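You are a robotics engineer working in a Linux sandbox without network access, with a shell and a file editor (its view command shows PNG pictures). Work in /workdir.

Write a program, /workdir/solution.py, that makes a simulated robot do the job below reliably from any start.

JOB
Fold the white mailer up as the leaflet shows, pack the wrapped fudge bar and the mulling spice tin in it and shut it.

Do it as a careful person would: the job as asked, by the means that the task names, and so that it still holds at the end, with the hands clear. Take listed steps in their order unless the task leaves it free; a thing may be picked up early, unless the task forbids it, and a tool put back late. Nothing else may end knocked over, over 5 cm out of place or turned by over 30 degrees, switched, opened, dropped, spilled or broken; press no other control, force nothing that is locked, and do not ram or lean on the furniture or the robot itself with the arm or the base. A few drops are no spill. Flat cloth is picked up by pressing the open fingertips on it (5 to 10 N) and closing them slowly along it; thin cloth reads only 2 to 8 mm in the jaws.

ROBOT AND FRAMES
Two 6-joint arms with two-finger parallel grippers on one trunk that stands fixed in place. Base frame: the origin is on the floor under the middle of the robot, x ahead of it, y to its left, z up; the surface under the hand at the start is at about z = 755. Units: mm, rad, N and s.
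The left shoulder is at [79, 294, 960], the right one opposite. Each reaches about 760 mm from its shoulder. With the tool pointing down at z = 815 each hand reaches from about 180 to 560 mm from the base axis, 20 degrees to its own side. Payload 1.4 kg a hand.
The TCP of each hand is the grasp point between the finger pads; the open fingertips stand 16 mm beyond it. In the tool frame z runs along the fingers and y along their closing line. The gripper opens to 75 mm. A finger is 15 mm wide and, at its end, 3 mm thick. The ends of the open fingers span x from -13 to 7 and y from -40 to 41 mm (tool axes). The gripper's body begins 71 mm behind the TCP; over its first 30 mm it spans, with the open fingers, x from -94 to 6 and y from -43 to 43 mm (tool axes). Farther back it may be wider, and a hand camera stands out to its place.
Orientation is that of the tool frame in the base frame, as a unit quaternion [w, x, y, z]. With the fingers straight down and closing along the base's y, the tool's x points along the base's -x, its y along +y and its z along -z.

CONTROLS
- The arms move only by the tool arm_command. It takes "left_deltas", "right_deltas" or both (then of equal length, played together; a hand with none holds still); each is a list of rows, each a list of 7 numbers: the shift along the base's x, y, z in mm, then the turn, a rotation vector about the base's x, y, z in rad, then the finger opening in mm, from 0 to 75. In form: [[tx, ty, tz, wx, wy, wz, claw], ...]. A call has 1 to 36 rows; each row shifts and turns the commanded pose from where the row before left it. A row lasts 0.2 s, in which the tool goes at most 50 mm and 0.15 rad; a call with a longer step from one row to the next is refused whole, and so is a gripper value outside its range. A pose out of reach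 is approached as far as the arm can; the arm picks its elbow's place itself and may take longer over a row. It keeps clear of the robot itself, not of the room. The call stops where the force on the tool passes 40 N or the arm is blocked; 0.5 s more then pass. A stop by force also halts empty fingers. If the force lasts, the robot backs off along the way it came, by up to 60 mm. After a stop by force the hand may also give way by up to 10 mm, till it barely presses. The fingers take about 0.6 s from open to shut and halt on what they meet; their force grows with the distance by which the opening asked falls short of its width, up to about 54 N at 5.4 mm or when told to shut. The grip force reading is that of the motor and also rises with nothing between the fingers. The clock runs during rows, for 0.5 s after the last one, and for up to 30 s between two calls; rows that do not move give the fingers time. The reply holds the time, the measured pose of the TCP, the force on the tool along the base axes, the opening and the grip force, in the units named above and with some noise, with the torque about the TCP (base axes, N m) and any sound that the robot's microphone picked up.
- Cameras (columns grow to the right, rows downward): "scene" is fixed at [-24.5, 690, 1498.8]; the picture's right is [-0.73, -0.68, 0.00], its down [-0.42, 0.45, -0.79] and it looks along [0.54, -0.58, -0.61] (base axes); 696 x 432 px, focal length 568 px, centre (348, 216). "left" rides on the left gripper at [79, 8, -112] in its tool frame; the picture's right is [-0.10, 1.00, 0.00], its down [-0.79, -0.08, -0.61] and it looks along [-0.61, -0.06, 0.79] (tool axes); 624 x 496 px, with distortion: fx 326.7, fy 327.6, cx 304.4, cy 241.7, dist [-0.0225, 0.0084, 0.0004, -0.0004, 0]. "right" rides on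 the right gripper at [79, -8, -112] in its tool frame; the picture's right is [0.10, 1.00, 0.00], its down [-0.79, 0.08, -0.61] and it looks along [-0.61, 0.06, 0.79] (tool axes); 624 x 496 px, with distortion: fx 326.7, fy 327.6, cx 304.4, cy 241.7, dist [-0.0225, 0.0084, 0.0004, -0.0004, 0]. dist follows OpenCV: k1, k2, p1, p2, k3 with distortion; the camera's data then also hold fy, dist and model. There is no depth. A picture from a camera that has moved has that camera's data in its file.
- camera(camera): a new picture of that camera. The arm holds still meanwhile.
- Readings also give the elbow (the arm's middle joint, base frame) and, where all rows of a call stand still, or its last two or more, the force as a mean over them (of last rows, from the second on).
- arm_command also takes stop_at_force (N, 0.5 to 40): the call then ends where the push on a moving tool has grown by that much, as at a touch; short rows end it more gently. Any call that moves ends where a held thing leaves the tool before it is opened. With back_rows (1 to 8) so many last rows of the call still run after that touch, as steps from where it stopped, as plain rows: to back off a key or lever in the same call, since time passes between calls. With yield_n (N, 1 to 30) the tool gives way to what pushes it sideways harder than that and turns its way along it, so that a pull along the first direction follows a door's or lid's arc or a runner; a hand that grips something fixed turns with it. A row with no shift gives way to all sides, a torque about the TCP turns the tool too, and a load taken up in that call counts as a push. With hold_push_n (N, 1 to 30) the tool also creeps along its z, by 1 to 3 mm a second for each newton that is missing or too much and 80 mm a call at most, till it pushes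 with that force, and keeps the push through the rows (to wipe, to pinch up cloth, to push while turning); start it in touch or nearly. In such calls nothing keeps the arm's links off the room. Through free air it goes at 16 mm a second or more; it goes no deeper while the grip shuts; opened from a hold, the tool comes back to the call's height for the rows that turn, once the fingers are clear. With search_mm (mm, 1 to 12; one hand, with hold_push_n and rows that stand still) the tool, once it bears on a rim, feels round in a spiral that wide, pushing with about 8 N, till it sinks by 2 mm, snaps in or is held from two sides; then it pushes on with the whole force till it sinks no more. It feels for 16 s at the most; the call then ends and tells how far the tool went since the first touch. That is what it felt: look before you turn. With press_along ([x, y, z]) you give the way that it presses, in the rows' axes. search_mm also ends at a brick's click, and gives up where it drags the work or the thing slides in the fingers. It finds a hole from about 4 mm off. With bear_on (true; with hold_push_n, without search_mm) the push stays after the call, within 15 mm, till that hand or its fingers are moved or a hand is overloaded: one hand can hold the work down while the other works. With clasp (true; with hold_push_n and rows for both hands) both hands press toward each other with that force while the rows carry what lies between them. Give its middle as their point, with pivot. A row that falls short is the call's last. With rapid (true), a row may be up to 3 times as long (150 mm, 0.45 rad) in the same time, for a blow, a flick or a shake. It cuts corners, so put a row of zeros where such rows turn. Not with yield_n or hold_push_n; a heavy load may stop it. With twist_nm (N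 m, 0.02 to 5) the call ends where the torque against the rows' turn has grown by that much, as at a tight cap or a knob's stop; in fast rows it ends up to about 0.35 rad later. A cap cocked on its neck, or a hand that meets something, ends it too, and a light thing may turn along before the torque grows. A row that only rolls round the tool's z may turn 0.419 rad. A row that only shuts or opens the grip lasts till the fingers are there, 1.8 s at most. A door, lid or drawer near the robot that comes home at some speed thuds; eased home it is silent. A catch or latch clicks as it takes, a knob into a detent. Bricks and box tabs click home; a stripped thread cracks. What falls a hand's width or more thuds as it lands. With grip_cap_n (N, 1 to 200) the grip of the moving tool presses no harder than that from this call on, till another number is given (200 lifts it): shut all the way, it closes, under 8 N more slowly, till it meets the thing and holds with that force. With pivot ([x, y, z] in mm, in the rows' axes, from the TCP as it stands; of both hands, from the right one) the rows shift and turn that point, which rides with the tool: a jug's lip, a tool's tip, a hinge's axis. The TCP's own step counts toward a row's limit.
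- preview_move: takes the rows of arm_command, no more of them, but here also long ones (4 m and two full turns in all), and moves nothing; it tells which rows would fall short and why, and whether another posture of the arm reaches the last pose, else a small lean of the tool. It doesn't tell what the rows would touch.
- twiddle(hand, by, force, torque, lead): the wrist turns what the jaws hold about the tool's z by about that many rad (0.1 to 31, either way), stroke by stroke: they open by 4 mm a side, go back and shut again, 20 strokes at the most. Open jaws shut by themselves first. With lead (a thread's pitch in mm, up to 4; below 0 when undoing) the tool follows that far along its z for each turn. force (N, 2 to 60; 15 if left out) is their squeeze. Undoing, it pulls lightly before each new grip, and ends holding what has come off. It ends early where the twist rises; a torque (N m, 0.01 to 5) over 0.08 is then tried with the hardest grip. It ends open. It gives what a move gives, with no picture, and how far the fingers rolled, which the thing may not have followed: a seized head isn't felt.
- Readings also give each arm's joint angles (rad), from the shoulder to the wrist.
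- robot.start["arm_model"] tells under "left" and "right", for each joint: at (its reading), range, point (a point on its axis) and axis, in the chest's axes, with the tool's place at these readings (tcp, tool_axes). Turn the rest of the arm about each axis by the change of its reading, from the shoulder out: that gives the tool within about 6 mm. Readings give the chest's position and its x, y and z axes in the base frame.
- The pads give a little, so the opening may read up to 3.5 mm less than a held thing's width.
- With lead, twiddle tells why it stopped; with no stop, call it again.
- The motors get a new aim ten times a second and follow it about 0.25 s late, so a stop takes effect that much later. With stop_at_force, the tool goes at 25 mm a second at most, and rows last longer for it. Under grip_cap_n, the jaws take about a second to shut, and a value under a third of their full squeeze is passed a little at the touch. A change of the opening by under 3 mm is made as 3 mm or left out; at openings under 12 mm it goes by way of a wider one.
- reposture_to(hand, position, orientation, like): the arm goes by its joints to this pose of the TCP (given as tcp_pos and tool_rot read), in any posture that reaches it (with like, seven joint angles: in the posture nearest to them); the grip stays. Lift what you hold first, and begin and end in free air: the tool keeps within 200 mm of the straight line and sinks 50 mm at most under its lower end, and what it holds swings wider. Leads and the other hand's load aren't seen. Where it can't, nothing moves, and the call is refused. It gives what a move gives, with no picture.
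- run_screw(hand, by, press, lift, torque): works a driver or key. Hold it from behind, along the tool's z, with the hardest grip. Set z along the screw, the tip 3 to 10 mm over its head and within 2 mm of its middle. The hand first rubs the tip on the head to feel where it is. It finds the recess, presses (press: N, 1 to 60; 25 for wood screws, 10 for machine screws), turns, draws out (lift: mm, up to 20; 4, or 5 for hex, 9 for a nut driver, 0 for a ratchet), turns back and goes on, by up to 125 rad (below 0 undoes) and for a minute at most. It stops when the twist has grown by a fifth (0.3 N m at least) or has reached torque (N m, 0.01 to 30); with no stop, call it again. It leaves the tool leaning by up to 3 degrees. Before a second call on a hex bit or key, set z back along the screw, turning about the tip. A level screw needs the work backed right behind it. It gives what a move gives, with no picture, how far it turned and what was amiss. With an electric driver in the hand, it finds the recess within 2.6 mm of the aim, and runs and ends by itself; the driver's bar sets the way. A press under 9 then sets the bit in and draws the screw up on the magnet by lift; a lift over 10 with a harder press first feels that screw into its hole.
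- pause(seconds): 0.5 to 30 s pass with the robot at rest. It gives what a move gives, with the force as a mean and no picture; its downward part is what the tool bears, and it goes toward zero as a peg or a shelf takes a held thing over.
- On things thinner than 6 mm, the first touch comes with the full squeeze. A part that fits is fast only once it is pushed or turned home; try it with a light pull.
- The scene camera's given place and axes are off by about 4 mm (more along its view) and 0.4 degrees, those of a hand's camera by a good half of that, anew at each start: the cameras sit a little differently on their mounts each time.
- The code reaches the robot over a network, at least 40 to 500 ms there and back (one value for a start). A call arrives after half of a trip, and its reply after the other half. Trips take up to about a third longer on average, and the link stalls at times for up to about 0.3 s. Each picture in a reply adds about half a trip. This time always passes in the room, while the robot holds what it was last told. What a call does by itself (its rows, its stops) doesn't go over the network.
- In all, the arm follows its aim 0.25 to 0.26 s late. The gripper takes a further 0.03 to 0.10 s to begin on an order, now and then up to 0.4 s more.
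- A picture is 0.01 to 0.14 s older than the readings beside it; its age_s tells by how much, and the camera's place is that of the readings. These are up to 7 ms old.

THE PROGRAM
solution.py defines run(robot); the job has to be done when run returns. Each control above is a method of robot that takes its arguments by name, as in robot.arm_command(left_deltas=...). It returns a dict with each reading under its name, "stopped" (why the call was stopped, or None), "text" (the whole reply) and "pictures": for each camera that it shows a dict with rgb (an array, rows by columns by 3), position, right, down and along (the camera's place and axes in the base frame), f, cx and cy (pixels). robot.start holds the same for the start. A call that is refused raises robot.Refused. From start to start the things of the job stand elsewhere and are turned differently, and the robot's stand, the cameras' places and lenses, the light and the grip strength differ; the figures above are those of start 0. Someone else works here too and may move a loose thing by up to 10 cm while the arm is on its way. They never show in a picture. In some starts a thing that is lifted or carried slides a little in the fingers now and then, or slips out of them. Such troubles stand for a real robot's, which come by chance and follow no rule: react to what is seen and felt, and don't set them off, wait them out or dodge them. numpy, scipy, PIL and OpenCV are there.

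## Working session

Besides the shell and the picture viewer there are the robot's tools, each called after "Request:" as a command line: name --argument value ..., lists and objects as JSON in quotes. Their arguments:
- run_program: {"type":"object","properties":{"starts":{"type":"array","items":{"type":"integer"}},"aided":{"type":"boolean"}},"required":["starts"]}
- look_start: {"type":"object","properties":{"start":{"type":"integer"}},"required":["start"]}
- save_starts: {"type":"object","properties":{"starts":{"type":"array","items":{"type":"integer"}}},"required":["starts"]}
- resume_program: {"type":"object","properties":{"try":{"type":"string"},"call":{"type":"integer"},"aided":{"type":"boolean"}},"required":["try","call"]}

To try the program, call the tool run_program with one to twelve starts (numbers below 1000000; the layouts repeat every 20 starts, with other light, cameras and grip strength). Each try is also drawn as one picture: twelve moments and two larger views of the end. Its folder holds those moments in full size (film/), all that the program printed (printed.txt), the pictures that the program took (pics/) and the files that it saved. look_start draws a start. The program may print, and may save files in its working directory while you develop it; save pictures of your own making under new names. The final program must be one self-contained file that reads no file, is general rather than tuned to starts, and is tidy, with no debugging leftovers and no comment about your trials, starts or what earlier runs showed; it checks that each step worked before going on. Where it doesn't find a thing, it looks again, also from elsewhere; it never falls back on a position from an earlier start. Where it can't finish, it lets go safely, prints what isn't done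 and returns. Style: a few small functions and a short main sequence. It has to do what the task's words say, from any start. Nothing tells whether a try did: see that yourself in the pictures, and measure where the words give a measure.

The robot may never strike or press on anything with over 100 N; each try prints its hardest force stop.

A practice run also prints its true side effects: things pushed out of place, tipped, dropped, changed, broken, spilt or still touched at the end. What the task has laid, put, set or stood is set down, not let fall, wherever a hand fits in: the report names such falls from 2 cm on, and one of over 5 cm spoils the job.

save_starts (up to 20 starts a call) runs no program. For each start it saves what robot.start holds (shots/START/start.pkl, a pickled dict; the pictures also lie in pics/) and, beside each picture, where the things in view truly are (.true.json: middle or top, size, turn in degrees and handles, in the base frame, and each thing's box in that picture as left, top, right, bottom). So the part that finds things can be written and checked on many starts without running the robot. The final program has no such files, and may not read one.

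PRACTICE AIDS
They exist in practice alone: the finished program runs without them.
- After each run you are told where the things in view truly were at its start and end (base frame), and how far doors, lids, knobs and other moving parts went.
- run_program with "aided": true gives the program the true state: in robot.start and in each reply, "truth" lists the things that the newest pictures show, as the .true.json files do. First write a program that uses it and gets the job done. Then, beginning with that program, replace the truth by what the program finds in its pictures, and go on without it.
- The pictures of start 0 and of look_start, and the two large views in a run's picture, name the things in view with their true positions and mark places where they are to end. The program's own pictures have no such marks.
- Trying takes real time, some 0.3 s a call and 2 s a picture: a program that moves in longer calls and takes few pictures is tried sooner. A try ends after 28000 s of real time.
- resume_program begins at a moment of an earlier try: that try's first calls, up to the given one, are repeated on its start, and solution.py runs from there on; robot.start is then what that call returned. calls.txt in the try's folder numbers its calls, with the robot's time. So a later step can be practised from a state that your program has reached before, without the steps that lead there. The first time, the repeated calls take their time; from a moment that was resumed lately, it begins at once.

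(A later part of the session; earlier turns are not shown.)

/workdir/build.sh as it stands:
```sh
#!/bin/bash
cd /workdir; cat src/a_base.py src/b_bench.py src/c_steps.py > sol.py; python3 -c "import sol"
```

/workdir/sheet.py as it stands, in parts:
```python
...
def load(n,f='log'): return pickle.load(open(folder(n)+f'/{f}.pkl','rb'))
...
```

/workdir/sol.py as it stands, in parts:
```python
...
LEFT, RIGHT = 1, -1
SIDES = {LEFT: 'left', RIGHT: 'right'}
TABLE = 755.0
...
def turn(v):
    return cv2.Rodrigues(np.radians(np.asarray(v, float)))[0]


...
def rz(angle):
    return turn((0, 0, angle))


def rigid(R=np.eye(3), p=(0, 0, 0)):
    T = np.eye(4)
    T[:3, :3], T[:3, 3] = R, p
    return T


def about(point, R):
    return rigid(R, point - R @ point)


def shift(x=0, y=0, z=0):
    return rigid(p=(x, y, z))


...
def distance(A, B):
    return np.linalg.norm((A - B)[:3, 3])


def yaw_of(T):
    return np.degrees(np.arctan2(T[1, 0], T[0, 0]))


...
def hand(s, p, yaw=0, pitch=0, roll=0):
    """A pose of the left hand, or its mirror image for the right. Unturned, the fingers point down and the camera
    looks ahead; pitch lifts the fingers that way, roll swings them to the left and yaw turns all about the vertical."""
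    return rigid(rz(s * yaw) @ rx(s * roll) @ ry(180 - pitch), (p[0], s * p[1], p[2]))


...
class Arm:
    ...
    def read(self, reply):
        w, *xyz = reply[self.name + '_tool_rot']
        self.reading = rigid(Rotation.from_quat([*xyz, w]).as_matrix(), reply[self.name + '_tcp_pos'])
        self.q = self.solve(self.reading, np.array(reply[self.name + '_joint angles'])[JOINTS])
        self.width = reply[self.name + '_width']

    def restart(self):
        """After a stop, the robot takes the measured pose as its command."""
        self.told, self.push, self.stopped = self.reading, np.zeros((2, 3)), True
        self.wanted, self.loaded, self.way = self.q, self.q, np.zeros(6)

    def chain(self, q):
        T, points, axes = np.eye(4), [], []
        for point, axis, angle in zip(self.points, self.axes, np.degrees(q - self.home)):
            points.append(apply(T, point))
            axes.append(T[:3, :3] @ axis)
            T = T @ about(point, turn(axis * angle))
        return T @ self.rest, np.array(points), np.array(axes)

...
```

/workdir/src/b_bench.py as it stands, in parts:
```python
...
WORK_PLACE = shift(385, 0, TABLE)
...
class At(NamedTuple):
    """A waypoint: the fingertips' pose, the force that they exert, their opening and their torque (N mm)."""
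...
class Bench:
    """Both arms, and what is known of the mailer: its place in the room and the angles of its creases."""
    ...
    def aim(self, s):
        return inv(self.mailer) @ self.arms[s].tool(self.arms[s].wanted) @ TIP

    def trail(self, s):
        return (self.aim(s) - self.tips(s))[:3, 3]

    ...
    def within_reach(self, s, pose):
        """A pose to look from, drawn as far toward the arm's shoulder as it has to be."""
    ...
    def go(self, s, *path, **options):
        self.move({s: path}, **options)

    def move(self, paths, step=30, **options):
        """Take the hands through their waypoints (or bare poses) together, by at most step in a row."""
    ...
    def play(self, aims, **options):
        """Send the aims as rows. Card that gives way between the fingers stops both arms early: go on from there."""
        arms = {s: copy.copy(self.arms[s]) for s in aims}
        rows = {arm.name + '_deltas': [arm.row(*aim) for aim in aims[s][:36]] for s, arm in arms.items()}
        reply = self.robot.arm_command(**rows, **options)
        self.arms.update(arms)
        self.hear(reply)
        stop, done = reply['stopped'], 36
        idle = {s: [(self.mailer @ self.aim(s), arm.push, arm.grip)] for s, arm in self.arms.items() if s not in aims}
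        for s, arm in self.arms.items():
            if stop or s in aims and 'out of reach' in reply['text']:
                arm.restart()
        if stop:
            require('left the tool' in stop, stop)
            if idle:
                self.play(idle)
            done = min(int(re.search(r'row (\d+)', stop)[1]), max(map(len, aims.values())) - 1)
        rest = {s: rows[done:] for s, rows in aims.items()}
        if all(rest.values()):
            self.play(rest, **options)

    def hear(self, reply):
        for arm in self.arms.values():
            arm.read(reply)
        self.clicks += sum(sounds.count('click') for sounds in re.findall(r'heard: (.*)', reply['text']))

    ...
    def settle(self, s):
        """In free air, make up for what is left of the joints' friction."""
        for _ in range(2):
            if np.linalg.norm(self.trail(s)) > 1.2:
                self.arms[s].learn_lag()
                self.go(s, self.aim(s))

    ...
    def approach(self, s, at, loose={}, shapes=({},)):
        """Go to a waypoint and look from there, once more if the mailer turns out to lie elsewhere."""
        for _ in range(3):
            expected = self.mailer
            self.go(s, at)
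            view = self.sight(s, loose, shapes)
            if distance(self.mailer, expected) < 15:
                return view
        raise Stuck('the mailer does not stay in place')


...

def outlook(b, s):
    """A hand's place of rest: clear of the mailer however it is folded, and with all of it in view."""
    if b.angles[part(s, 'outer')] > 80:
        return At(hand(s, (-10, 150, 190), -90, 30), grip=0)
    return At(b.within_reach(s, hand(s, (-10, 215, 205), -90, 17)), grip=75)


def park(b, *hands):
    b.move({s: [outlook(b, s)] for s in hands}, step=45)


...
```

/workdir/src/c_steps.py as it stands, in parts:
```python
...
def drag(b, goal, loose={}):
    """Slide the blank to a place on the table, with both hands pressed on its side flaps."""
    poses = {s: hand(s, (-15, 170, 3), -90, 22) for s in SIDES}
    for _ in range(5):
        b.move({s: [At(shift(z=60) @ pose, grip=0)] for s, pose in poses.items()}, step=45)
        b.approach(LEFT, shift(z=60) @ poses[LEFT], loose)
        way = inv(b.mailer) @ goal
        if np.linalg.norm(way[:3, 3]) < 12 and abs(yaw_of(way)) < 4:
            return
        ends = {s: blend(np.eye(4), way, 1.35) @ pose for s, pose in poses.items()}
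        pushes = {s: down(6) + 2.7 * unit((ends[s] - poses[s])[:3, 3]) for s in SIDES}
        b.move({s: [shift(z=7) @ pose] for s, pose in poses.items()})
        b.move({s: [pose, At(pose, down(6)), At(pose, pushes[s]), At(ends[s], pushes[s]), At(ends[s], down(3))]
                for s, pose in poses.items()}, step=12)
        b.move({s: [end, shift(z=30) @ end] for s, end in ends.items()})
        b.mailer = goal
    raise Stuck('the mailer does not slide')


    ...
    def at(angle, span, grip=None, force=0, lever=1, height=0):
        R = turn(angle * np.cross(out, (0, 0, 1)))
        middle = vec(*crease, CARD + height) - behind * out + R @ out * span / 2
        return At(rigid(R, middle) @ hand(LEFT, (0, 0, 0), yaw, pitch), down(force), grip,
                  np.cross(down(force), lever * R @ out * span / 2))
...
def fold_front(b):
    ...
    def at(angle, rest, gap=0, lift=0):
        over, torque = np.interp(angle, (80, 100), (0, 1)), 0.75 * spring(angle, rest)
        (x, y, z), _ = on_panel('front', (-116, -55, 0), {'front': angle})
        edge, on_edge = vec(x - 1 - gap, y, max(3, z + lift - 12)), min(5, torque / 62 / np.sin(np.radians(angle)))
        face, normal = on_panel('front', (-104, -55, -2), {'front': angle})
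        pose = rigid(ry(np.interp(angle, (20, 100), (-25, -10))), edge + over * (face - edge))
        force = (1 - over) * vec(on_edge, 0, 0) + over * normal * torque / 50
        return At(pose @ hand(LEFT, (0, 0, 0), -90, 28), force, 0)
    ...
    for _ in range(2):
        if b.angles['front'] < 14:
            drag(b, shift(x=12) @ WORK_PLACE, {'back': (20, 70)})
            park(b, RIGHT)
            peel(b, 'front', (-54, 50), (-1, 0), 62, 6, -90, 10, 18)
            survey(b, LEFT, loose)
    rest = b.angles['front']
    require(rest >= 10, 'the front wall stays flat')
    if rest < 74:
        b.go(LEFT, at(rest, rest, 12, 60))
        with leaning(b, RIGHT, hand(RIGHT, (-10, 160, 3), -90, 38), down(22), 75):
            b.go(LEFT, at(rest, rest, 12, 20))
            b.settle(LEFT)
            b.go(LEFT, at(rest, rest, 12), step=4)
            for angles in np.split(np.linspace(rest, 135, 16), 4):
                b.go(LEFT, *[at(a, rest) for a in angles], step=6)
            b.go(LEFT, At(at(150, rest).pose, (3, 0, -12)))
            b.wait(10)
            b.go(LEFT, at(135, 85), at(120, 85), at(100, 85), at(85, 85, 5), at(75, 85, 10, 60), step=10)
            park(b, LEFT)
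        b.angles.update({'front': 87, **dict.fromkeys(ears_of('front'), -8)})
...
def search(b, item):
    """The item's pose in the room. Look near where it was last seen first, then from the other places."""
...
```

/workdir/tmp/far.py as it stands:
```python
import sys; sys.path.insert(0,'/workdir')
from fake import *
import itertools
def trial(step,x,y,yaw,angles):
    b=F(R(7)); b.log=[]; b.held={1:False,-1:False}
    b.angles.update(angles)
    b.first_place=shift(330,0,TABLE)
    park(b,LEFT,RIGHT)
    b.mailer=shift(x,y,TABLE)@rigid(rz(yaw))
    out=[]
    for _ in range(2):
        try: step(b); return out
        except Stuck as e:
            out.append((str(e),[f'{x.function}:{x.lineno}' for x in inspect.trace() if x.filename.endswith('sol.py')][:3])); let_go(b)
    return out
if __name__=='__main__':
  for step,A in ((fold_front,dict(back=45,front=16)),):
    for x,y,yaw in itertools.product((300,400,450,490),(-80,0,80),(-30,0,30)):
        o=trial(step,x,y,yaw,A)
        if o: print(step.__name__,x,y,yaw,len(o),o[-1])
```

```bash
cd /workdir; sed -n 94,104p runs/085_start247/calls.txt | tr '\n' ';'; echo; sed -n 119,129p runs/085_start247/calls.txt | tr '\n' ';'; echo
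python3 - <<'E'
p='src/b_bench.py'; t=open(p).read()
old=t[t.index("        stop, done = reply['stopped'], 36\n"):t.index("        if stop:\n")]
new='''        stop, short, done = reply['stopped'], re.search(r'out of reach.*?row (\\d+)', reply['text']), 36
        idle = {s: [(self.mailer @ self.aim(s), arm.push, arm.grip)] for s, arm in self.arms.items() if s not in aims}
        for s, arm in self.arms.items():
            if short and s in aims and self.unjam(arm):
                done = int(short[1])
            if stop or short and s in aims:
                arm.restart()
'''
t=t.replace(old,new)
t=t.replace('''    def hear(self, reply):''','''    def unjam(self, arm):
        """A load can bend a joint past its limit. The arm is then stuck till a single row turns that joint back."""
        inside = np.clip(arm.q, *(arm.limits + [0.04, -0.04]).T)
        jammed = np.abs(inside - arm.q).max() > 0.035
        if jammed:
            spin = (inside - arm.q) @ arm.chain(arm.q)[2]
            rows = [[0, 0, 0, *spin.tolist(), float(arm.grip)]]
            self.hear(self.robot.arm_command(**{arm.name + '_deltas': rows}, rapid=True))
        return jammed

    def hear(self, reply):''')
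t=t.replace('''    return At(b.within_reach(s, hand(s, (-10, 215, 205), -90, 17)), grip=75)
''','''    return At(b.within_reach(s, rigid(rz(-askew(b))) @ hand(s, (-10, 215, 205), -90, 17)), grip=75)
''')
t=t.replace('''def outlook(b, s):''','''def askew(b):
    """By how much the mailer is turned farther than the hands can easily follow."""
    return yaw_of(b.mailer) - np.clip(yaw_of(b.mailer), -10, 10)


def outlook(b, s):''')
open(p,'w').write(t)
p='src/c_steps.py'; t=open(p).read()
t=t.replace('''    poses = {s: hand(s, (-15, 170, 3), -90, 22) for s in SIDES}
    for _ in range(5):
        b.move({s: [At(shift(z=60) @ pose, grip=0)]''','''    for _ in range(5):
        poses = {s: hand(s, (-15, 170, 3), -90 + np.clip(-4 * s * askew(b), 0, 70), 22) for s in SIDES}
        b.move({s: [At(shift(z=60) @ pose, grip=0)]''')
t=t.replace('''    if rest < 74:
        b.go(LEFT, at(rest, rest, 12, 60))''','''    if rest < 74:
        if askew(b) or distance(b.mailer, WORK_PLACE) > 45:
            drag(b, WORK_PLACE, loose)
            park(b, LEFT, RIGHT)
        b.go(LEFT, at(rest, rest, 12, 60))''')
open(p,'w').write(t)
E
./build.sh; sed -i 's/for step,A in ((fold_front,dict(back=45,front=16)),)/for step,A in ((fold_front,dict(back=45,front=16)),(fold_back,dict(back=45,front=87)))/' tmp/far.py; python3 tmp/far.py; python3 fake.py r 0 10 18
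cat sol.py > solution.py; cat >> solution.py <<'E'


def run(robot):
    import pickle
    if 'arm_model' not in robot.start:
        robot.start['arm_model'] = pickle.load(open('/workdir/shots/7/start.pkl', 'rb'))['arm_model']
    b = Bench(robot)
    b.mailer = shift(397, 4, TABLE)
    orig = robot.arm_command
    class Rob:
        Refused = robot.Refused
        def arm_command(self, **k):
            r = orig(**k)
            print(len(k['left_deltas']), r['time_s'], r['left_tcp_pos'], r['left_joint angles'], re.findall('out of reach.*', r['text']), r['stopped'])
            return r
    b.robot = Rob()
    b.go(LEFT, shift(-4, 0, 40) @ b.aim(LEFT))
    print(b.trail(LEFT))
    park(b, LEFT)
    print(b.trail(LEFT))
E
```

```text
94 162.3 s arm_command;95 163.2 s arm_command;96 164.0 s arm_command;97 166.4 s arm_command;98 168.5 s arm_command;99 170.5 s arm_command;100 171.7 s arm_command;101 172.7 s arm_command;102 173.9 s arm_command;103 178.5 s pause;104 180.8 s arm_command;
119 197.6 s camera;120 198.9 s arm_command;121 199.8 s arm_command;122 200.7 s arm_command;123 203.1 s arm_command;124 205.1 s arm_command;125 207.5 s arm_command;126 209.8 s arm_command;127 210.7 s arm_command;128 211.5 s arm_command;129 216.2 s pause;
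fold_front 490 80 -30 2 ('the left hand cannot reach [491. 446. 976.]', ['fold_front:1016', 'survey:796', 'park:787'])
fold_back 490 80 -30 2 ('the left hand cannot reach [491. 446. 976.]', ['fold_back:1070', 'survey:796', 'park:787'])
start 0 calls 324 rows 2030
  limits
start 10 calls 324 rows 2040
  limits
start 18 calls 333 rows 2112
  limits; find_mailer:849R J4:5
```

Request:
resume_program --try "085_start247" --call 130

```text
start 247: the program ran to its end; ended at 222 s after 4 calls; force stops 0; side effects: none; picture: runs/088_start247/film.png
truly, at the start (base frame, mm): white mailer middle [375.0, -20.0, 756.0], turned -90.0 degrees; wrapped fudge bar middle [521.0, 329.0, 764.0], turned 1.0 degrees; white mailer inside top [379.0, -20.0, 758.0], turned -90.0 degrees; mulling spice tin middle [544.0, -294.0, 764.0], turned 88.0 degrees; white mailer left front ear middle [292.0, 89.0, 756.0], turned to -0.0 degrees (shut 90.0, open 0.0); white mailer left outer wall middle [375.0, 99.0, 756.0], turned to -0.0 degrees (shut 90.0, open 0.0); white mailer left wall top middle [375.0, 133.0, 756.0], turned to 0.0 degrees (shut 90.0, open 0.0); white mailer left inner wall middle [375.0, 166.0, 756.0], turned to 0.0 degrees (shut 90.0, open 0.0); white mailer front wall middle [291.0, -20.0, 756.0], turned to 0.0 degrees (shut 90.0, open 0.0); white mailer left back ear middle [458.0, 89.0, 756.0], turned to 0.0 degrees (shut 90.0, open 0.0); white mailer back wall middle [460.0, -20.0, 756.0], turned to -0.0 degrees (shut 90.0, open 0.0); white mailer left lid wing middle [543.0, 79.0, 756.0], turned to 0.0 degrees (shut 90.0, open 0.0); white mailer right front ear middle [292.0, -129.0, 756.0], turned to -0.0 degrees (shut 90.0, open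 0.0); white mailer right outer wall middle [375.0, -139.0, 756.0], turned to -0.0 degrees (shut 90.0, open 0.0); white mailer lid middle [542.0, -20.0, 756.0], turned to -0.0 degrees (shut 90.0, open 0.0); white mailer right back ear middle [458.0, -129.0, 756.0], turned to 0.0 degrees (shut 90.0, open 0.0)
truly, at the end (base frame, mm): white mailer middle [403.0, 1.0, 756.0], turned -90.0 degrees; wrapped fudge bar middle [521.0, 329.0, 764.0], turned 1.0 degrees; white mailer inside top [407.0, 1.0, 758.0], turned -90.0 degrees; mulling spice tin middle [544.0, -294.0, 764.0], turned 88.0 degrees; white mailer left inner wall middle [403.0, 187.0, 757.0], turned to 0.1 degrees (shut 90.0, open 0.0); white mailer right inner wall middle [403.0, -185.0, 757.0], turned to 0.2 degrees (shut 90.0, open 0.0); white mailer left wall top middle [403.0, 154.0, 757.0], turned to -0.1 degrees (shut 90.0, open 0.0); white mailer left lid wing middle [537.0, 98.0, 838.0], turned to 24.6 degrees (shut 90.0, open 0.0); white mailer right wall top middle [403.0, -152.0, 757.0], turned to -0.2 degrees (shut 90.0, open 0.0); white mailer left outer wall middle [403.0, 120.0, 757.0], turned to 0.0 degrees (shut 90.0, open 0.0); white mailer left back ear middle [479.0, 109.0, 776.0], turned to 0.5 degrees (shut 90.0, open 0.0); white mailer right outer wall middle [403.0, -118.0, 757.0], turned to 0.0 degrees (shut 90.0, open 0.0); white mailer right front ear middle [321.0, -108.0, 764.0], turned to 0.1 degrees (shut 90.0, open 0.0); white mailer right lid wing middle [543.0, -99.0, 831.0], turned to 0.1 degrees (shut 90.0, open 0.0); white mailer right back ear middle [479.0, -108.0, 776.0], turned to 0.0 degrees (shut 90.0, open 0.0); white mailer left front ear middle [321.0,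 109.0, 764.0], turned to 0.1 degrees (shut 90.0, open 0.0)
truly, parts that move: white mailer left front ear turns from 90 (shut) to 0 (open) degrees: -0 at the start, -0 to 0.1 on the way, 0.1 at the end; white mailer left outer wall turns from 90 (shut) to 0 (open) degrees: -0 at the start, -0 to 0.1 on the way, 0 at the end; white mailer left wall top turns from 90 (shut) to 0 (open) degrees: 0 at the start, -0.1 to 0 on the way, -0.1 at the end; white mailer left inner wall turns from 90 (shut) to 0 (open) degrees: 0 at the start, 0 to 0.1 on the way, 0.1 at the end; white mailer front wall turns from 90 (shut) to 0 (open) degrees: 0 at the start, 0 to 15.2 on the way, 15.2 at the end; white mailer left back ear turns from 90 (shut) to 0 (open) degrees: 0 at the start, 0 to 0.5 on the way, 0.5 at the end; white mailer back wall turns from 90 (shut) to 0 (open) degrees: -0 at the start, -0 to 41.4 on the way, 41.3 at the end; white mailer left lid wing turns from 90 (shut) to 0 (open) degrees: 0 at the start, 0 to 24.6 on the way, 24.6 at the end
2 217.8 [319.4, 55.8, 806.3] [0.606, 1.161, 0.0, 0.953, 1.618, 1.031, -1.031] ['out of reach, approached as far as the arm can: row 1 (row 1: joint 4 at its end (1 is at the shoulder); short by 25.0 mm and 0.14 rad)'] None
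1 218.7 [326.5, 53.6, 803.2] [0.604, 1.084, 0.0, 1.063, 1.494, 1.037, -1.045] [] None
1 219.5 [352.8, 32.6, 813.8] [0.609, 1.084, 0.0, 0.955, 1.471, 1.04, -1.044] [] None
[-39.87845652  24.57616942  34.84069123]
8 221.9 [398.9, 216.5, 967.8] [0.229, 0.215, 0.0, 1.618, 1.189, 1.292, -1.36] [] None
[-12.91356162   1.18654854   8.26951718]
```

```bash
cd /workdir; tail -22 solution.py > tmp/wrap.txt; python3 - <<'E'
p='src/b_bench.py'; t=open(p).read()
t=t.replace('''            if short and s in aims and self.unjam(arm):
                done = int(short[1])
            if stop or short and s in aims:
                arm.restart()
''','''            if stop or short and s in aims:
                arm.restart()
            if short and s in aims and self.unjam(arm):
                done = int(short[1])
''')
t=t.replace('''            rows = [[0, 0, 0, *spin.tolist(), float(arm.grip)]]
''','''            arm.told = about(arm.told[:3, 3], turn(np.degrees(spin))) @ arm.told
            rows = [[0, 0, 0, *spin.tolist(), float(arm.grip)]]
''')
open(p,'w').write(t)
E
./build.sh; grep -n "^def about" -A3 sol.py; sed -n '/def play/,/def hear/p' sol.py; cat sol.py tmp/wrap.txt > solution.py; sed -i 's/    b.go(LEFT, shift(-4, 0, 40) @ b.aim(LEFT))/    b.go(LEFT, shift(-80, 50, 60) @ rigid(ry(19)) @ hand(LEFT, (0, 0, 0), -90, 10))/' solution.py; tail -22 solution.py | head -4
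```

```text
68:def about(point, R):
69-    return rigid(R, point - R @ point)
70-
71-
    def play(self, aims, **options):
        """Send the aims as rows. Card that gives way between the fingers stops both arms early: go on from there."""
        arms = {s: copy.copy(self.arms[s]) for s in aims}
        rows = {arm.name + '_deltas': [arm.row(*aim) for aim in aims[s][:36]] for s, arm in arms.items()}
        reply = self.robot.arm_command(**rows, **options)
        self.arms.update(arms)
        self.hear(reply)
        stop, short, done = reply['stopped'], re.search(r'out of reach.*?row (\d+)', reply['text']), 36
        idle = {s: [(self.mailer @ self.aim(s), arm.push, arm.grip)] for s, arm in self.arms.items() if s not in aims}
        for s, arm in self.arms.items():
            if stop or short and s in aims:
                arm.restart()
            if short and s in aims and self.unjam(arm):
                done = int(short[1])
        if stop:
            require('left the tool' in stop, stop)
            if idle:
                self.play(idle)
            done = min(int(re.search(r'row (\d+)', stop)[1]), max(map(len, aims.values())) - 1)
        rest = {s: rows[done:] for s, rows in aims.items()}
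        if all(rest.values()):
            self.play(rest, **options)

    def unjam(self, arm):
        """A load can bend a joint past its limit. The arm is then stuck till a single row turns that joint back."""
        inside = np.clip(arm.q, *(arm.limits + [0.04, -0.04]).T)
        jammed = np.abs(inside - arm.q).max() > 0.035
        if jammed:
            spin = (inside - arm.q) @ arm.chain(arm.q)[2]
            arm.told = about(arm.told[:3, 3], turn(np.degrees(spin))) @ arm.told
            rows = [[0, 0, 0, *spin.tolist(), float(arm.grip)]]
            self.hear(self.robot.arm_command(**{arm.name + '_deltas': rows}, rapid=True))
        return jammed

    def hear(self, reply):
            return
    print('The mailer is folded, packed and shut.')
```

Request:
resume_program --try "085_start247" --call 130

```text
start 247: the program crashed; ended at 217 s after 0 calls; force stops 0; side effects: gift box front is still touched; picture: runs/089_start247/film.png
truly, at the start (base frame, mm): white mailer middle [375.0, -20.0, 756.0], turned -90.0 degrees; wrapped fudge bar middle [521.0, 329.0, 764.0], turned 1.0 degrees; white mailer inside top [379.0, -20.0, 758.0], turned -90.0 degrees; mulling spice tin middle [544.0, -294.0, 764.0], turned 88.0 degrees; white mailer left front ear middle [292.0, 89.0, 756.0], turned to -0.0 degrees (shut 90.0, open 0.0); white mailer left outer wall middle [375.0, 99.0, 756.0], turned to -0.0 degrees (shut 90.0, open 0.0); white mailer left wall top middle [375.0, 133.0, 756.0], turned to 0.0 degrees (shut 90.0, open 0.0); white mailer left inner wall middle [375.0, 166.0, 756.0], turned to 0.0 degrees (shut 90.0, open 0.0); white mailer front wall middle [291.0, -20.0, 756.0], turned to 0.0 degrees (shut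 90.0, open 0.0); white mailer left back ear middle [458.0, 89.0, 756.0], turned to 0.0 degrees (shut 90.0, open 0.0); white mailer back wall middle [460.0, -20.0, 756.0], turned to -0.0 degrees (shut 90.0, open 0.0); white mailer left lid wing middle [543.0, 79.0, 756.0], turned to 0.0 degrees (shut 90.0, open 0.0); white mailer right front ear middle [292.0, -129.0, 756.0], turned to -0.0 degrees (shut 90.0, open 0.0); white mailer right outer wall middle [375.0, -139.0, 756.0], turned to -0.0 degrees (shut 90.0, open 0.0); white mailer lid middle [542.0, -20.0, 756.0], turned to -0.0 degrees (shut 90.0, open 0.0); white mailer right back ear middle [458.0, -129.0, 756.0], turned to 0.0 degrees (shut 90.0, open 0.0)
truly, at the end (base frame, mm): white mailer middle [397.0, 4.0, 756.0], turned -90.0 degrees; wrapped fudge bar middle [521.0, 329.0, 764.0], turned 1.0 degrees; white mailer inside top [401.0, 4.0, 758.0], turned -90.0 degrees; mulling spice tin middle [544.0, -294.0, 764.0], turned 88.0 degrees; white mailer front wall middle [313.0, 4.0, 763.0], turned to 13.2 degrees (shut 90.0, open 0.0); white mailer left front ear middle [314.0, 113.0, 763.0], turned to 0.1 degrees (shut 90.0, open 0.0); white mailer left outer wall middle [397.0, 123.0, 757.0], turned to 0.1 degrees (shut 90.0, open 0.0); white mailer left wall top middle [397.0, 157.0, 757.0], turned to -0.1 degrees (shut 90.0, open 0.0); white mailer right front ear middle [314.0, -104.0, 763.0], turned to 0.1 degrees (shut 90.0, open 0.0); white mailer left inner wall middle [397.0, 190.0, 757.0], turned to 0.1 degrees (shut 90.0, open 0.0); white mailer back wall middle [474.0, 4.0, 777.0], turned to 41.4 degrees (shut 90.0, open 0.0); white mailer left back ear middle [473.0, 113.0, 776.0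], turned to 0.5 degrees (shut 90.0, open 0.0); white mailer right outer wall middle [396.0, -115.0, 757.0], turned to 0.0 degrees (shut 90.0, open 0.0); white mailer right inner wall middle [396.0, -182.0, 757.0], turned to 0.2 degrees (shut 90.0, open 0.0); white mailer right wall top middle [396.0, -149.0, 757.0], turned to -0.2 degrees (shut 90.0, open 0.0); white mailer right back ear middle [472.0, -105.0, 776.0], turned to 0.0 degrees (shut 90.0, open 0.0)
truly, parts that move: white mailer left front ear turns from 90 (shut) to 0 (open) degrees: -0 at the start, -0 to 0.1 on the way, 0.1 at the end; white mailer left outer wall turns from 90 (shut) to 0 (open) degrees: -0 at the start, -0 to 0.1 on the way, 0.1 at the end; white mailer left wall top turns from 90 (shut) to 0 (open) degrees: 0 at the start, -0.1 to 0 on the way, -0.1 at the end; white mailer left inner wall turns from 90 (shut) to 0 (open) degrees: 0 at the start, 0 to 0.1 on the way, 0.1 at the end; white mailer front wall turns from 90 (shut) to 0 (open) degrees: 0 at the start, 0 to 13.2 on the way, 13.2 at the end; white mailer left back ear turns from 90 (shut) to 0 (open) degrees: 0 at the start, 0 to 0.5 on the way, 0.5 at the end; white mailer back wall turns from 90 (shut) to 0 (open) degrees: -0 at the start, -0 to 41.4 on the way, 41.4 at the end; white mailer left lid wing turns from 90 (shut) to 0 (open) degrees: 0 at the start, 0 to 0 on the way, 0 at the end
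Traceback (most recent call last):
  File "solution.py", line 1599
    return
IndentationError: unexpected indent
```

```bash
cd /workdir; sed -i '1,2d' tmp/wrap.txt; cat sol.py tmp/wrap.txt > solution.py; sed -i 's/    b.go(LEFT, shift(-4, 0, 40) @ b.aim(LEFT))/    b.go(LEFT, shift(-80, 50, 60) @ rigid(ry(19)) @ hand(LEFT, (0, 0, 0), -90, 10))/' solution.py; python3 -c "import solution"; tail -24 solution.py | head -8
```

```text
        if not attempt(b, step):
            print('Not done:', '; '.join(what for what, _ in STEPS[k:]))
            return
    print('The mailer is folded, packed and shut.')


def run(robot):
    import pickle
```

Request:
resume_program --try "085_start247" --call 130

```text
start 247: the program ran to its end; ended at 222 s after 4 calls; force stops 0; side effects: none; picture: runs/090_start247/film.png
truly, at the start (base frame, mm): white mailer middle [375.0, -20.0, 756.0], turned -90.0 degrees; wrapped fudge bar middle [521.0, 329.0, 764.0], turned 1.0 degrees; white mailer inside top [379.0, -20.0, 758.0], turned -90.0 degrees; mulling spice tin middle [544.0, -294.0, 764.0], turned 88.0 degrees; white mailer left front ear middle [292.0, 89.0, 756.0], turned to -0.0 degrees (shut 90.0, open 0.0); white mailer left outer wall middle [375.0, 99.0, 756.0], turned to -0.0 degrees (shut 90.0, open 0.0); white mailer left wall top middle [375.0, 133.0, 756.0], turned to 0.0 degrees (shut 90.0, open 0.0); white mailer left inner wall middle [375.0, 166.0, 756.0], turned to 0.0 degrees (shut 90.0, open 0.0); white mailer front wall middle [291.0, -20.0, 756.0], turned to 0.0 degrees (shut 90.0, open 0.0); white mailer left back ear middle [458.0, 89.0, 756.0], turned to 0.0 degrees (shut 90.0, open 0.0); white mailer back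 wall middle [460.0, -20.0, 756.0], turned to -0.0 degrees (shut 90.0, open 0.0); white mailer left lid wing middle [543.0, 79.0, 756.0], turned to 0.0 degrees (shut 90.0, open 0.0); white mailer right front ear middle [292.0, -129.0, 756.0], turned to -0.0 degrees (shut 90.0, open 0.0); white mailer right outer wall middle [375.0, -139.0, 756.0], turned to -0.0 degrees (shut 90.0, open 0.0); white mailer lid middle [542.0, -20.0, 756.0], turned to -0.0 degrees (shut 90.0, open 0.0); white mailer right back ear middle [458.0, -129.0, 756.0], turned to 0.0 degrees (shut 90.0, open 0.0)
truly, at the end (base frame, mm): white mailer middle [404.0, 1.0, 756.0], turned -91.0 degrees; wrapped fudge bar middle [521.0, 329.0, 764.0], turned 1.0 degrees; white mailer inside top [408.0, 1.0, 758.0], turned -91.0 degrees; white mailer left inner wall middle [406.0, 187.0, 757.0], turned to 0.1 degrees (shut 90.0, open 0.0); white mailer left wall top middle [405.0, 154.0, 757.0], turned to -0.1 degrees (shut 90.0, open 0.0); white mailer left lid wing middle [539.0, 97.0, 838.0], turned to 24.6 degrees (shut 90.0, open 0.0); white mailer right inner wall middle [402.0, -185.0, 757.0], turned to 0.2 degrees (shut 90.0, open 0.0); white mailer right wall top middle [402.0, -152.0, 757.0], turned to -0.2 degrees (shut 90.0, open 0.0); white mailer left outer wall middle [405.0, 120.0, 757.0], turned to 0.0 degrees (shut 90.0, open 0.0); white mailer left back ear middle [481.0, 109.0, 776.0], turned to 0.5 degrees (shut 90.0, open 0.0); white mailer right outer wall middle [402.0, -118.0, 757.0], turned to 0.0 degrees (shut 90.0, open 0.0); white mailer left front ear middle [323.0, 111.0, 764.0], turned to 0.1 degrees (shut 90.0, open 0.0); white mailer right lid wing middle [542.0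, -100.0, 831.0], turned to 0.1 degrees (shut 90.0, open 0.0); white mailer right front ear middle [320.0, -107.0, 764.0], turned to 0.1 degrees (shut 90.0, open 0.0); white mailer right back ear middle [478.0, -108.0, 776.0], turned to 0.0 degrees (shut 90.0, open 0.0); white mailer lid middle [543.0, 0.0, 831.0], turned to -0.6 degrees (shut 90.0, open 0.0)
truly, parts that move: white mailer left front ear turns from 90 (shut) to 0 (open) degrees: -0 at the start, -0 to 0.1 on the way, 0.1 at the end; white mailer left outer wall turns from 90 (shut) to 0 (open) degrees: -0 at the start, -0 to 0.1 on the way, 0 at the end; white mailer left wall top turns from 90 (shut) to 0 (open) degrees: 0 at the start, -0.1 to 0 on the way, -0.1 at the end; white mailer left inner wall turns from 90 (shut) to 0 (open) degrees: 0 at the start, 0 to 0.1 on the way, 0.1 at the end; white mailer front wall turns from 90 (shut) to 0 (open) degrees: 0 at the start, 0 to 15.2 on the way, 15.2 at the end; white mailer left back ear turns from 90 (shut) to 0 (open) degrees: 0 at the start, 0 to 0.5 on the way, 0.5 at the end; white mailer back wall turns from 90 (shut) to 0 (open) degrees: -0 at the start, -0 to 41.4 on the way, 41.3 at the end; white mailer left lid wing turns from 90 (shut) to 0 (open) degrees: 0 at the start, 0 to 24.6 on the way, 24.6 at the end
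5 217.8 [319.4, 55.8, 806.3] [0.606, 1.161, 0.0, 0.953, 1.618, 1.031, -1.031] ['out of reach, approached as far as the arm can: row 1 (row 1: joint 4 at its end (1 is at the shoulder); short by 7.0 mm and 0.105 rad)'] None
1 218.7 [326.5, 53.6, 803.2] [0.604, 1.084, 0.0, 1.063, 1.494, 1.037, -1.045] [] None
4 220.1 [340.0, 46.8, 817.0] [0.688, 0.761, 0.0, 1.443, 1.066, 1.257, -0.918] [] None
[-18.59309988   3.69881808  13.14260866]
6 221.9 [405.1, 214.5, 964.5] [0.236, 0.262, 0.0, 1.571, 1.21, 1.3, -1.358] [] None
[-18.78618284   2.97672484  11.55769868]
```

```bash
cd /workdir; python3 - <<'E'
p='src/b_bench.py'; t=open(p).read()
t=t.replace('''            if stop or short and s in aims:
                arm.restart()
            if short and s in aims and self.unjam(arm):
                done = int(short[1])
''','''            if short and s in aims and self.unjam(arm):
                done = int(short[1])
            if stop or short and s in aims:
                arm.restart()
''')
t=t.replace('''            arm.told = about(arm.told[:3, 3], turn(np.degrees(spin))) @ arm.told
''','')
t=t.replace('''            self.go(s, at)
            view = self.sight''','''            self.go(s, at)
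            if self.arms[s].stopped:
                self.settle(s)
            view = self.sight''')
open(p,'w').write(t)
E
./build.sh; python3 fake.py r 0 5; diff -r src_076 src; awk 'length>120' sol.py; python3 -m pyflakes sol.py 2>/dev/null; cp sol.py solution.py; rm -rf src_091; cp -r src src_091
```

```text
start 0 calls 324 rows 2030
  limits
start 5 calls 333 rows 2100
  limits
diff -r src_076/b_bench.py src/b_bench.py
26a27
>         self.slipped = False
36a38,42
>     def check_hold(self, s):
>         if np.linalg.norm(self.trail(s)) > 25:
>             self.slipped = True
>             raise Stuck(f'the {SIDES[s]} hand has slipped off the mailer')
> 
60c66
<     def steer(self, paths, limit=5):
---
>     def steer(self, paths, limit=5, holder=None):
62c68,69
<         paths maps a hand to its waypoints and to the axes along which it makes up for that."""
---
>         paths maps a hand to its waypoints and to the axes along which it makes up for that.
>         It stops if the holder, a hand that leans on the mailer, slips off."""
66a74,75
>             if holder:
>                 self.check_hold(holder)
82c91
<         stop, done = reply['stopped'], 36
---
>         stop, short, done = reply['stopped'], re.search(r'out of reach.*?row (\d+)', reply['text']), 36
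85c94,96
<             if stop or s in aims and 'out of reach' in reply['text']:
---
>             if short and s in aims and self.unjam(arm):
>                 done = int(short[1])
>             if stop or short and s in aims:
95a107,116
>     def unjam(self, arm):
>         """A load can bend a joint past its limit. The arm is then stuck till a single row turns that joint back."""
>         inside = np.clip(arm.q, *(arm.limits + [0.04, -0.04]).T)
>         jammed = np.abs(inside - arm.q).max() > 0.035
>         if jammed:
>             spin = (inside - arm.q) @ arm.chain(arm.q)[2]
>             rows = [[0, 0, 0, *spin.tolist(), float(arm.grip)]]
>             self.hear(self.robot.arm_command(**{arm.name + '_deltas': rows}, rapid=True))
>         return jammed
> 
144a166,167
>             if self.arms[s].stopped:
>                 self.settle(s)
156a180,184
> def askew(b):
>     """By how much the mailer is turned farther than the hands can easily follow."""
>     return yaw_of(b.mailer) - np.clip(yaw_of(b.mailer), -10, 10)
> 
> 
161c189
<     return At(b.within_reach(s, hand(s, (-10, 215, 205), -90, 17)), grip=75)
---
>     return At(b.within_reach(s, rigid(rz(-askew(b))) @ hand(s, (-10, 215, 205), -90, 17)), grip=75)
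diff -r src_076/c_steps.py src/c_steps.py
9,10c9,10
<     b.go(s, pose, At(pose, down(force)), step=5)
<     require(np.linalg.norm(b.trail(s)) < 25, f'the {SIDES[s]} hand has slipped off the mailer')
---
>     b.go(s, pose, At(pose, force), step=5)
>     b.check_hold(s)
60d59
<     poses = {s: hand(s, (-15, 170, 3), -90, 22) for s in SIDES}
61a61
>         poses = {s: hand(s, (-15, 170, 3), -90 + np.clip(-4 * s * askew(b), 0, 70), 22) for s in SIDES}
126c126
<         with leaning(b, RIGHT, hand(RIGHT, (-10, 30, 3), -80, 35), 15, 0):
---
>         with leaning(b, RIGHT, hand(RIGHT, (-10, 30, 3), -80, 35), down(15), 0):
167a168,170
>         if askew(b) or distance(b.mailer, WORK_PLACE) > 45:
>             drag(b, WORK_PLACE, loose)
>             park(b, LEFT, RIGHT)
169c172
<         with leaning(b, RIGHT, hand(RIGHT, (-10, 160, 3), -90, 38), 22, 75):
---
>         with leaning(b, RIGHT, hand(RIGHT, (-10, 160, 3), -90, 38), down(22), 75):
194c197
<     with leaning(b, RIGHT, hand(RIGHT, (5, 178, 3), -90, 38), 22, 75):
---
>     with leaning(b, RIGHT, hand(RIGHT, (5, 178, 3), -90, 38), down(22), 75):
643c646
<     b.steer({LEFT: (path, (1, 0, 1))}, 3)
---
>     b.steer({LEFT: (path, (1, 0, 1))}, 3, holder=RIGHT)
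674c677,678
<     """The right hand leans on the side wall, clear of the wing that slides in past it."""
---
>     """The right hand leans on the side wall's narrow top, clear of the wing that slides in past it. If it has slipped
>     off outward, it pushes a little inward the next time."""
677a682,684
>     if b.angles['lid'] < 20 and distance(b.mailer, WORK_PLACE) > 20:
>         with holding_front(b, LEFT):
>             survey(b, RIGHT, loose)
683c690
<         with leaning(b, RIGHT, rim, 17, 64):
---
>         with leaning(b, RIGHT, rim, vec(0, 3.5 * b.slipped, -17), 64):
```

Request:
run_program --starts '[260,261,262,263,264,265,266,267,268,269]'

```text
start 260: the program ran to its end; ended at 1138 s after 521 calls; force stops 0; side effects: none; picture: runs/091_start260/film.png
truly, at the start (base frame, mm): white mailer middle [425.0, 80.0, 756.0], turned -90.0 degrees; wrapped fudge bar middle [578.0, 450.0, 764.0], turned -136.0 degrees; white mailer inside top [429.0, 80.0, 758.0], turned -90.0 degrees; mulling spice tin middle [589.0, -282.0, 764.0], turned -66.0 degrees; white mailer left front ear middle [342.0, 189.0, 756.0], turned to -0.0 degrees (shut 90.0, open 0.0); white mailer left wall top middle [425.0, 233.0, 756.0], turned to 0.0 degrees (shut 90.0, open 0.0); white mailer left outer wall middle [425.0, 199.0, 756.0], turned to -0.0 degrees (shut 90.0, open 0.0); white mailer left inner wall middle [425.0, 266.0, 756.0], turned to 0.0 degrees (shut 90.0, open 0.0); white mailer front wall middle [341.0, 80.0, 756.0], turned to 0.0 degrees (shut 90.0, open 0.0); white mailer left back ear middle [508.0, 189.0, 756.0], turned to 0.0 degrees (shut 90.0, open 0.0); white mailer back wall middle [510.0, 80.0, 756.0], turned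 to -0.0 degrees (shut 90.0, open 0.0); white mailer right front ear middle [342.0, -29.0, 756.0], turned to -0.0 degrees (shut 90.0, open 0.0); white mailer left lid wing middle [593.0, 179.0, 756.0], turned to 0.0 degrees (shut 90.0, open 0.0); white mailer right outer wall middle [425.0, -39.0, 756.0], turned to -0.0 degrees (shut 90.0, open 0.0); white mailer lid middle [592.0, 80.0, 756.0], turned to -0.0 degrees (shut 90.0, open 0.0); white mailer right back ear middle [508.0, -29.0, 756.0], turned to 0.0 degrees (shut 90.0, open 0.0)
truly, at the end (base frame, mm): white mailer middle [344.0, 360.0, 756.0], turned -83.0 degrees; wrapped fudge bar middle [343.0, 392.0, 767.0], turned -171.0 degrees; white mailer inside top [348.0, 360.0, 758.0], turned -83.0 degrees; mulling spice tin middle [347.0, 330.0, 767.0], turned 8.0 degrees; white mailer tuck flap middle [338.0, 359.0, 912.0], turned to 79.6 degrees (shut 90.0, open 0.0); white mailer lid middle [382.0, 365.0, 867.0], turned to 19.6 degrees (shut 90.0, open 0.0); white mailer right lid wing middle [370.0, 286.0, 860.0], turned to 91.7 degrees (shut 90.0, open 0.0); white mailer left lid wing middle [351.0, 438.0, 860.0], turned to 92.0 degrees (shut 90.0, open 0.0); white mailer right wall top middle [355.0, 275.0, 817.0], turned to 94.5 degrees (shut 90.0, open 0.0); white mailer front wall middle [291.0, 353.0, 787.0], turned to 89.6 degrees (shut 90.0, open 0.0); white mailer left wall top middle [333.0, 444.0, 818.0], turned to 81.1 degrees (shut 90.0, open 0.0); white mailer right inner wall middle [355.0, 279.0, 787.0], turned to 84.8 degrees (shut 90.0, open 0.0); white mailer right outer wall middle [356.0, 272.0, 787.0], turned to 89.6 degrees (shut 90.0, open 0.0); white mailer back wall middle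 [398.0, 367.0, 787.0], turned to 89.4 degrees (shut 90.0, open 0.0); white mailer left inner wall middle [334.0, 441.0, 789.0], turned to 98.1 degrees (shut 90.0, open 0.0)
truly, parts that move: white mailer left front ear turns from 90 (shut) to 0 (open) degrees: -0 at the start, -27.8 to 158.4 on the way, 89.5 at the end; white mailer left wall top turns from 90 (shut) to 0 (open) degrees: 0 at the start, -0.1 to 94.5 on the way, 81.1 at the end; white mailer left outer wall turns from 90 (shut) to 0 (open) degrees: -0 at the start, -0.1 to 90 on the way, 89.6 at the end; white mailer left inner wall turns from 90 (shut) to 0 (open) degrees: 0 at the start, 0 to 109.1 on the way, 98.1 at the end; white mailer front wall turns from 90 (shut) to 0 (open) degrees: 0 at the start, 0 to 148.5 on the way, 89.6 at the end; white mailer left back ear turns from 90 (shut) to 0 (open) degrees: 0 at the start, -40.5 to 156 on the way, 89.5 at the end; white mailer back wall turns from 90 (shut) to 0 (open) degrees: -0 at the start, -0.3 to 151.6 on the way, 89.4 at the end; white mailer right front ear turns from 90 (shut) to 0 (open) degrees: -0 at the start, -27.8 to 159.5 on the way, 89.5 at the end
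Trouble: the mailer is not in sight
Trouble: the mailer is not in sight
Trouble: the mailer is not in sight
Trouble: the mailer is not in sight
Trouble: the mailer is not in sight
Trouble: the mailer is not in sight
Not done: shut the lid

start 261: the program ran to its end; ended at 1011 s after 483 calls; force stops 0; side effects: none; picture: runs/091_start261/film.png
truly, at the start (base frame, mm): white mailer middle [325.0, 80.0, 756.0], turned -90.0 degrees; wrapped fudge bar middle [493.0, 380.0, 764.0], turned 13.0 degrees; white mailer inside top [329.0, 80.0, 758.0], turned -90.0 degrees; mulling spice tin middle [490.0, -304.0, 764.0], turned -168.0 degrees; white mailer right inner wall middle [325.0, -106.0, 756.0], turned to 0.0 degrees (shut 90.0, open 0.0); white mailer right wall top middle [325.0, -73.0, 756.0], turned to 0.0 degrees (shut 90.0, open 0.0); white mailer right outer wall middle [325.0, -39.0, 756.0], turned to -0.0 degrees (shut 90.0, open 0.0); white mailer right front ear middle [242.0, -29.0, 756.0], turned to -0.0 degrees (shut 90.0, open 0.0); white mailer right back ear middle [408.0, -29.0, 756.0], turned to 0.0 degrees (shut 90.0, open 0.0); white mailer front wall middle [241.0, 80.0, 756.0], turned to 0.0 degrees (shut 90.0, open 0.0); white mailer right lid wing middle [493.0, -19.0, 756.0], turned to 0.0 degrees (shut 90.0, open 0.0); white mailer back wall middle [410.0, 80.0, 756.0], turned to -0.0 degrees (shut 90.0, open 0.0); white mailer left inner wall middle [325.0, 266.0, 756.0], turned to 0.0 degrees (shut 90.0, open 0.0); white mailer lid middle [492.0, 80.0, 756.0], turned to -0.0 degrees (shut 90.0, open 0.0); white mailer left wall top middle [325.0, 233.0, 756.0], turned to 0.0 degrees (shut 90.0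, open 0.0); white mailer left front ear middle [242.0, 189.0, 756.0], turned to -0.0 degrees (shut 90.0, open 0.0)
truly, at the end (base frame, mm): white mailer middle [379.0, -1.0, 756.0], turned -90.0 degrees; white mailer right wall top middle [378.0, -87.0, 818.0], turned to 82.2 degrees (shut 90.0, open 0.0); white mailer left wall top middle [379.0, 84.0, 818.0], turned to 80.7 degrees (shut 90.0, open 0.0); white mailer right lid wing middle [379.0, -78.0, 793.0], turned to 91.5 degrees (shut 90.0, open 0.0); white mailer right outer wall middle [378.0, -90.0, 787.0], turned to 89.6 degrees (shut 90.0, open 0.0); white mailer right inner wall middle [378.0, -83.0, 788.0], turned to 97.0 degrees (shut 90.0, open 0.0); white mailer left lid wing middle [380.0, 75.0, 793.0], turned to 92.5 degrees (shut 90.0, open 0.0); white mailer left outer wall middle [379.0, 87.0, 787.0], turned to 89.6 degrees (shut 90.0, open 0.0); white mailer left inner wall middle [379.0, 80.0, 789.0], turned to 98.5 degrees (shut 90.0, open 0.0); white mailer lid middle [379.0, -1.0, 815.0], turned to 91.1 degrees (shut 90.0, open 0.0); white mailer tuck flap middle [327.0, -1.0, 786.0], turned to 88.5 degrees (shut 90.0, open 0.0); white mailer front wall middle [324.0, -1.0, 787.0], turned to 89.2 degrees (shut 90.0, open 0.0); white mailer back wall middle [432.0, -2.0, 787.0], turned to 91.2 degrees (shut 90.0, open 0.0); leaflet middle [731.0, 310.0, 888.0], turned -90.0 degrees
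truly, parts that move: white mailer right inner wall turns from 90 (shut) to 0 (open) degrees: 0 at the start, 0 to 107 on the way, 97 at the end; white mailer right wall top turns from 90 (shut) to 0 (open) degrees: 0 at the start, -0.7 to 93 on the way, 82.2 at the end; white mailer right outer wall turns from 90 (shut) to 0 (open) degrees: -0 at the start, -0.6 to 90.4 on the way, 89.6 at the end; white mailer right front ear turns from 90 (shut) to 0 (open) degrees: -0 at the start, -31.8 to 152 on the way, 89.7 at the end; white mailer right back ear turns from 90 (shut) to 0 (open) degrees: 0 at the start, -33.8 to 158.1 on the way, 89.5 at the end; white mailer front wall turns from 90 (shut) to 0 (open) degrees: 0 at the start, 0 to 149.6 on the way, 89.2 at the end; white mailer right lid wing turns from 90 (shut) to 0 (open) degrees: 0 at the start, -1.4 to 155.2 on the way, 91.5 at the end; white mailer back wall turns from 90 (shut) to 0 (open) degrees: -0 at the start, -0.1 to 149.8 on the way, 91.2 at the end
The mailer is folded, packed and shut.

start 262: the program ran to its end; ended at 1044 s after 547 calls; force stops 0; side effects: none; picture: runs/091_start262/film.png
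truly, at the start (base frame, mm): white mailer middle [275.0, -70.0, 756.0], turned -90.0 degrees; wrapped fudge bar middle [381.0, 311.0, 764.0], turned -159.0 degrees; white mailer inside top [279.0, -70.0, 758.0], turned -90.0 degrees; mulling spice tin middle [403.0, -379.0, 764.0], turned -94.0 degrees; white mailer left wall top middle [275.0, 83.0, 756.0], turned to 0.0 degrees (shut 90.0, open 0.0); white mailer left inner wall middle [275.0, 116.0, 756.0], turned to 0.0 degrees (shut 90.0, open 0.0); white mailer left back ear middle [358.0, 39.0, 756.0], turned to 0.0 degrees (shut 90.0, open 0.0); white mailer left outer wall middle [275.0, 49.0, 756.0], turned to -0.0 degrees (shut 90.0, open 0.0); white mailer left lid wing middle [443.0, 29.0, 756.0], turned to 0.0 degrees (shut 90.0, open 0.0); white mailer left front ear middle [192.0, 39.0, 756.0], turned to -0.0 degrees (shut 90.0, open 0.0); white mailer back wall middle [360.0, -70.0, 756.0], turned to -0.0 degrees (shut 90.0, open 0.0); white mailer lid middle [442.0, -70.0, 756.0], turned to -0.0 degrees (shut 90.0, open 0.0); white mailer front wall middle [191.0, -70.0, 756.0], turned to 0.0 degrees (shut 90.0, open 0.0); white mailer tuck flap middle [522.0, -70.0, 756.0], turned to -0.0 degrees (shut 90.0, open 0.0); white mailer right inner wall middle [275.0, -256.0, 756.0], turned to 0.0 degrees (shut 90.0, open 0.0); white mailer right back ear middle [358.0, -179.0, 756.0], turned to 0.0 degrees (shut 90.0, open 0.0)
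truly, at the end (base frame, mm): white mailer middle [374.0, -7.0, 757.0], turned -92.0 degrees; white mailer left wall top middle [376.0, 78.0, 818.0], turned to 80.0 degrees (shut 90.0, open 0.0); white mailer right wall top middle [372.0, -92.0, 817.0], turned to 95.0 degrees (shut 90.0, open 0.0); white mailer right lid wing middle [373.0, -83.0, 793.0], turned to 93.0 degrees (shut 90.0, open 0.0); white mailer left lid wing middle [377.0, 69.0, 793.0], turned to 92.6 degrees (shut 90.0, open 0.0); white mailer right outer wall middle [372.0, -96.0, 787.0], turned to 89.6 degrees (shut 90.0, open 0.0); white mailer left outer wall middle [377.0, 81.0, 787.0], turned to 89.6 degrees (shut 90.0, open 0.0); white mailer left inner wall middle [376.0, 74.0, 789.0], turned to 99.2 degrees (shut 90.0, open 0.0); white mailer right inner wall middle [372.0, -89.0, 787.0], turned to 85.2 degrees (shut 90.0, open 0.0); white mailer lid middle [375.0, -7.0, 816.0], turned to 91.1 degrees (shut 90.0, open 0.0); white mailer tuck flap middle [323.0, -6.0, 787.0], turned to 88.5 degrees (shut 90.0, open 0.0); white mailer front wall middle [320.0, -6.0, 787.0], turned to 89.4 degrees (shut 90.0, open 0.0); white mailer back wall middle [428.0, -9.0, 787.0], turned to 91.0 degrees (shut 90.0, open 0.0); leaflet middle [690.0, 150.0, 888.0], turned -90.0 degrees
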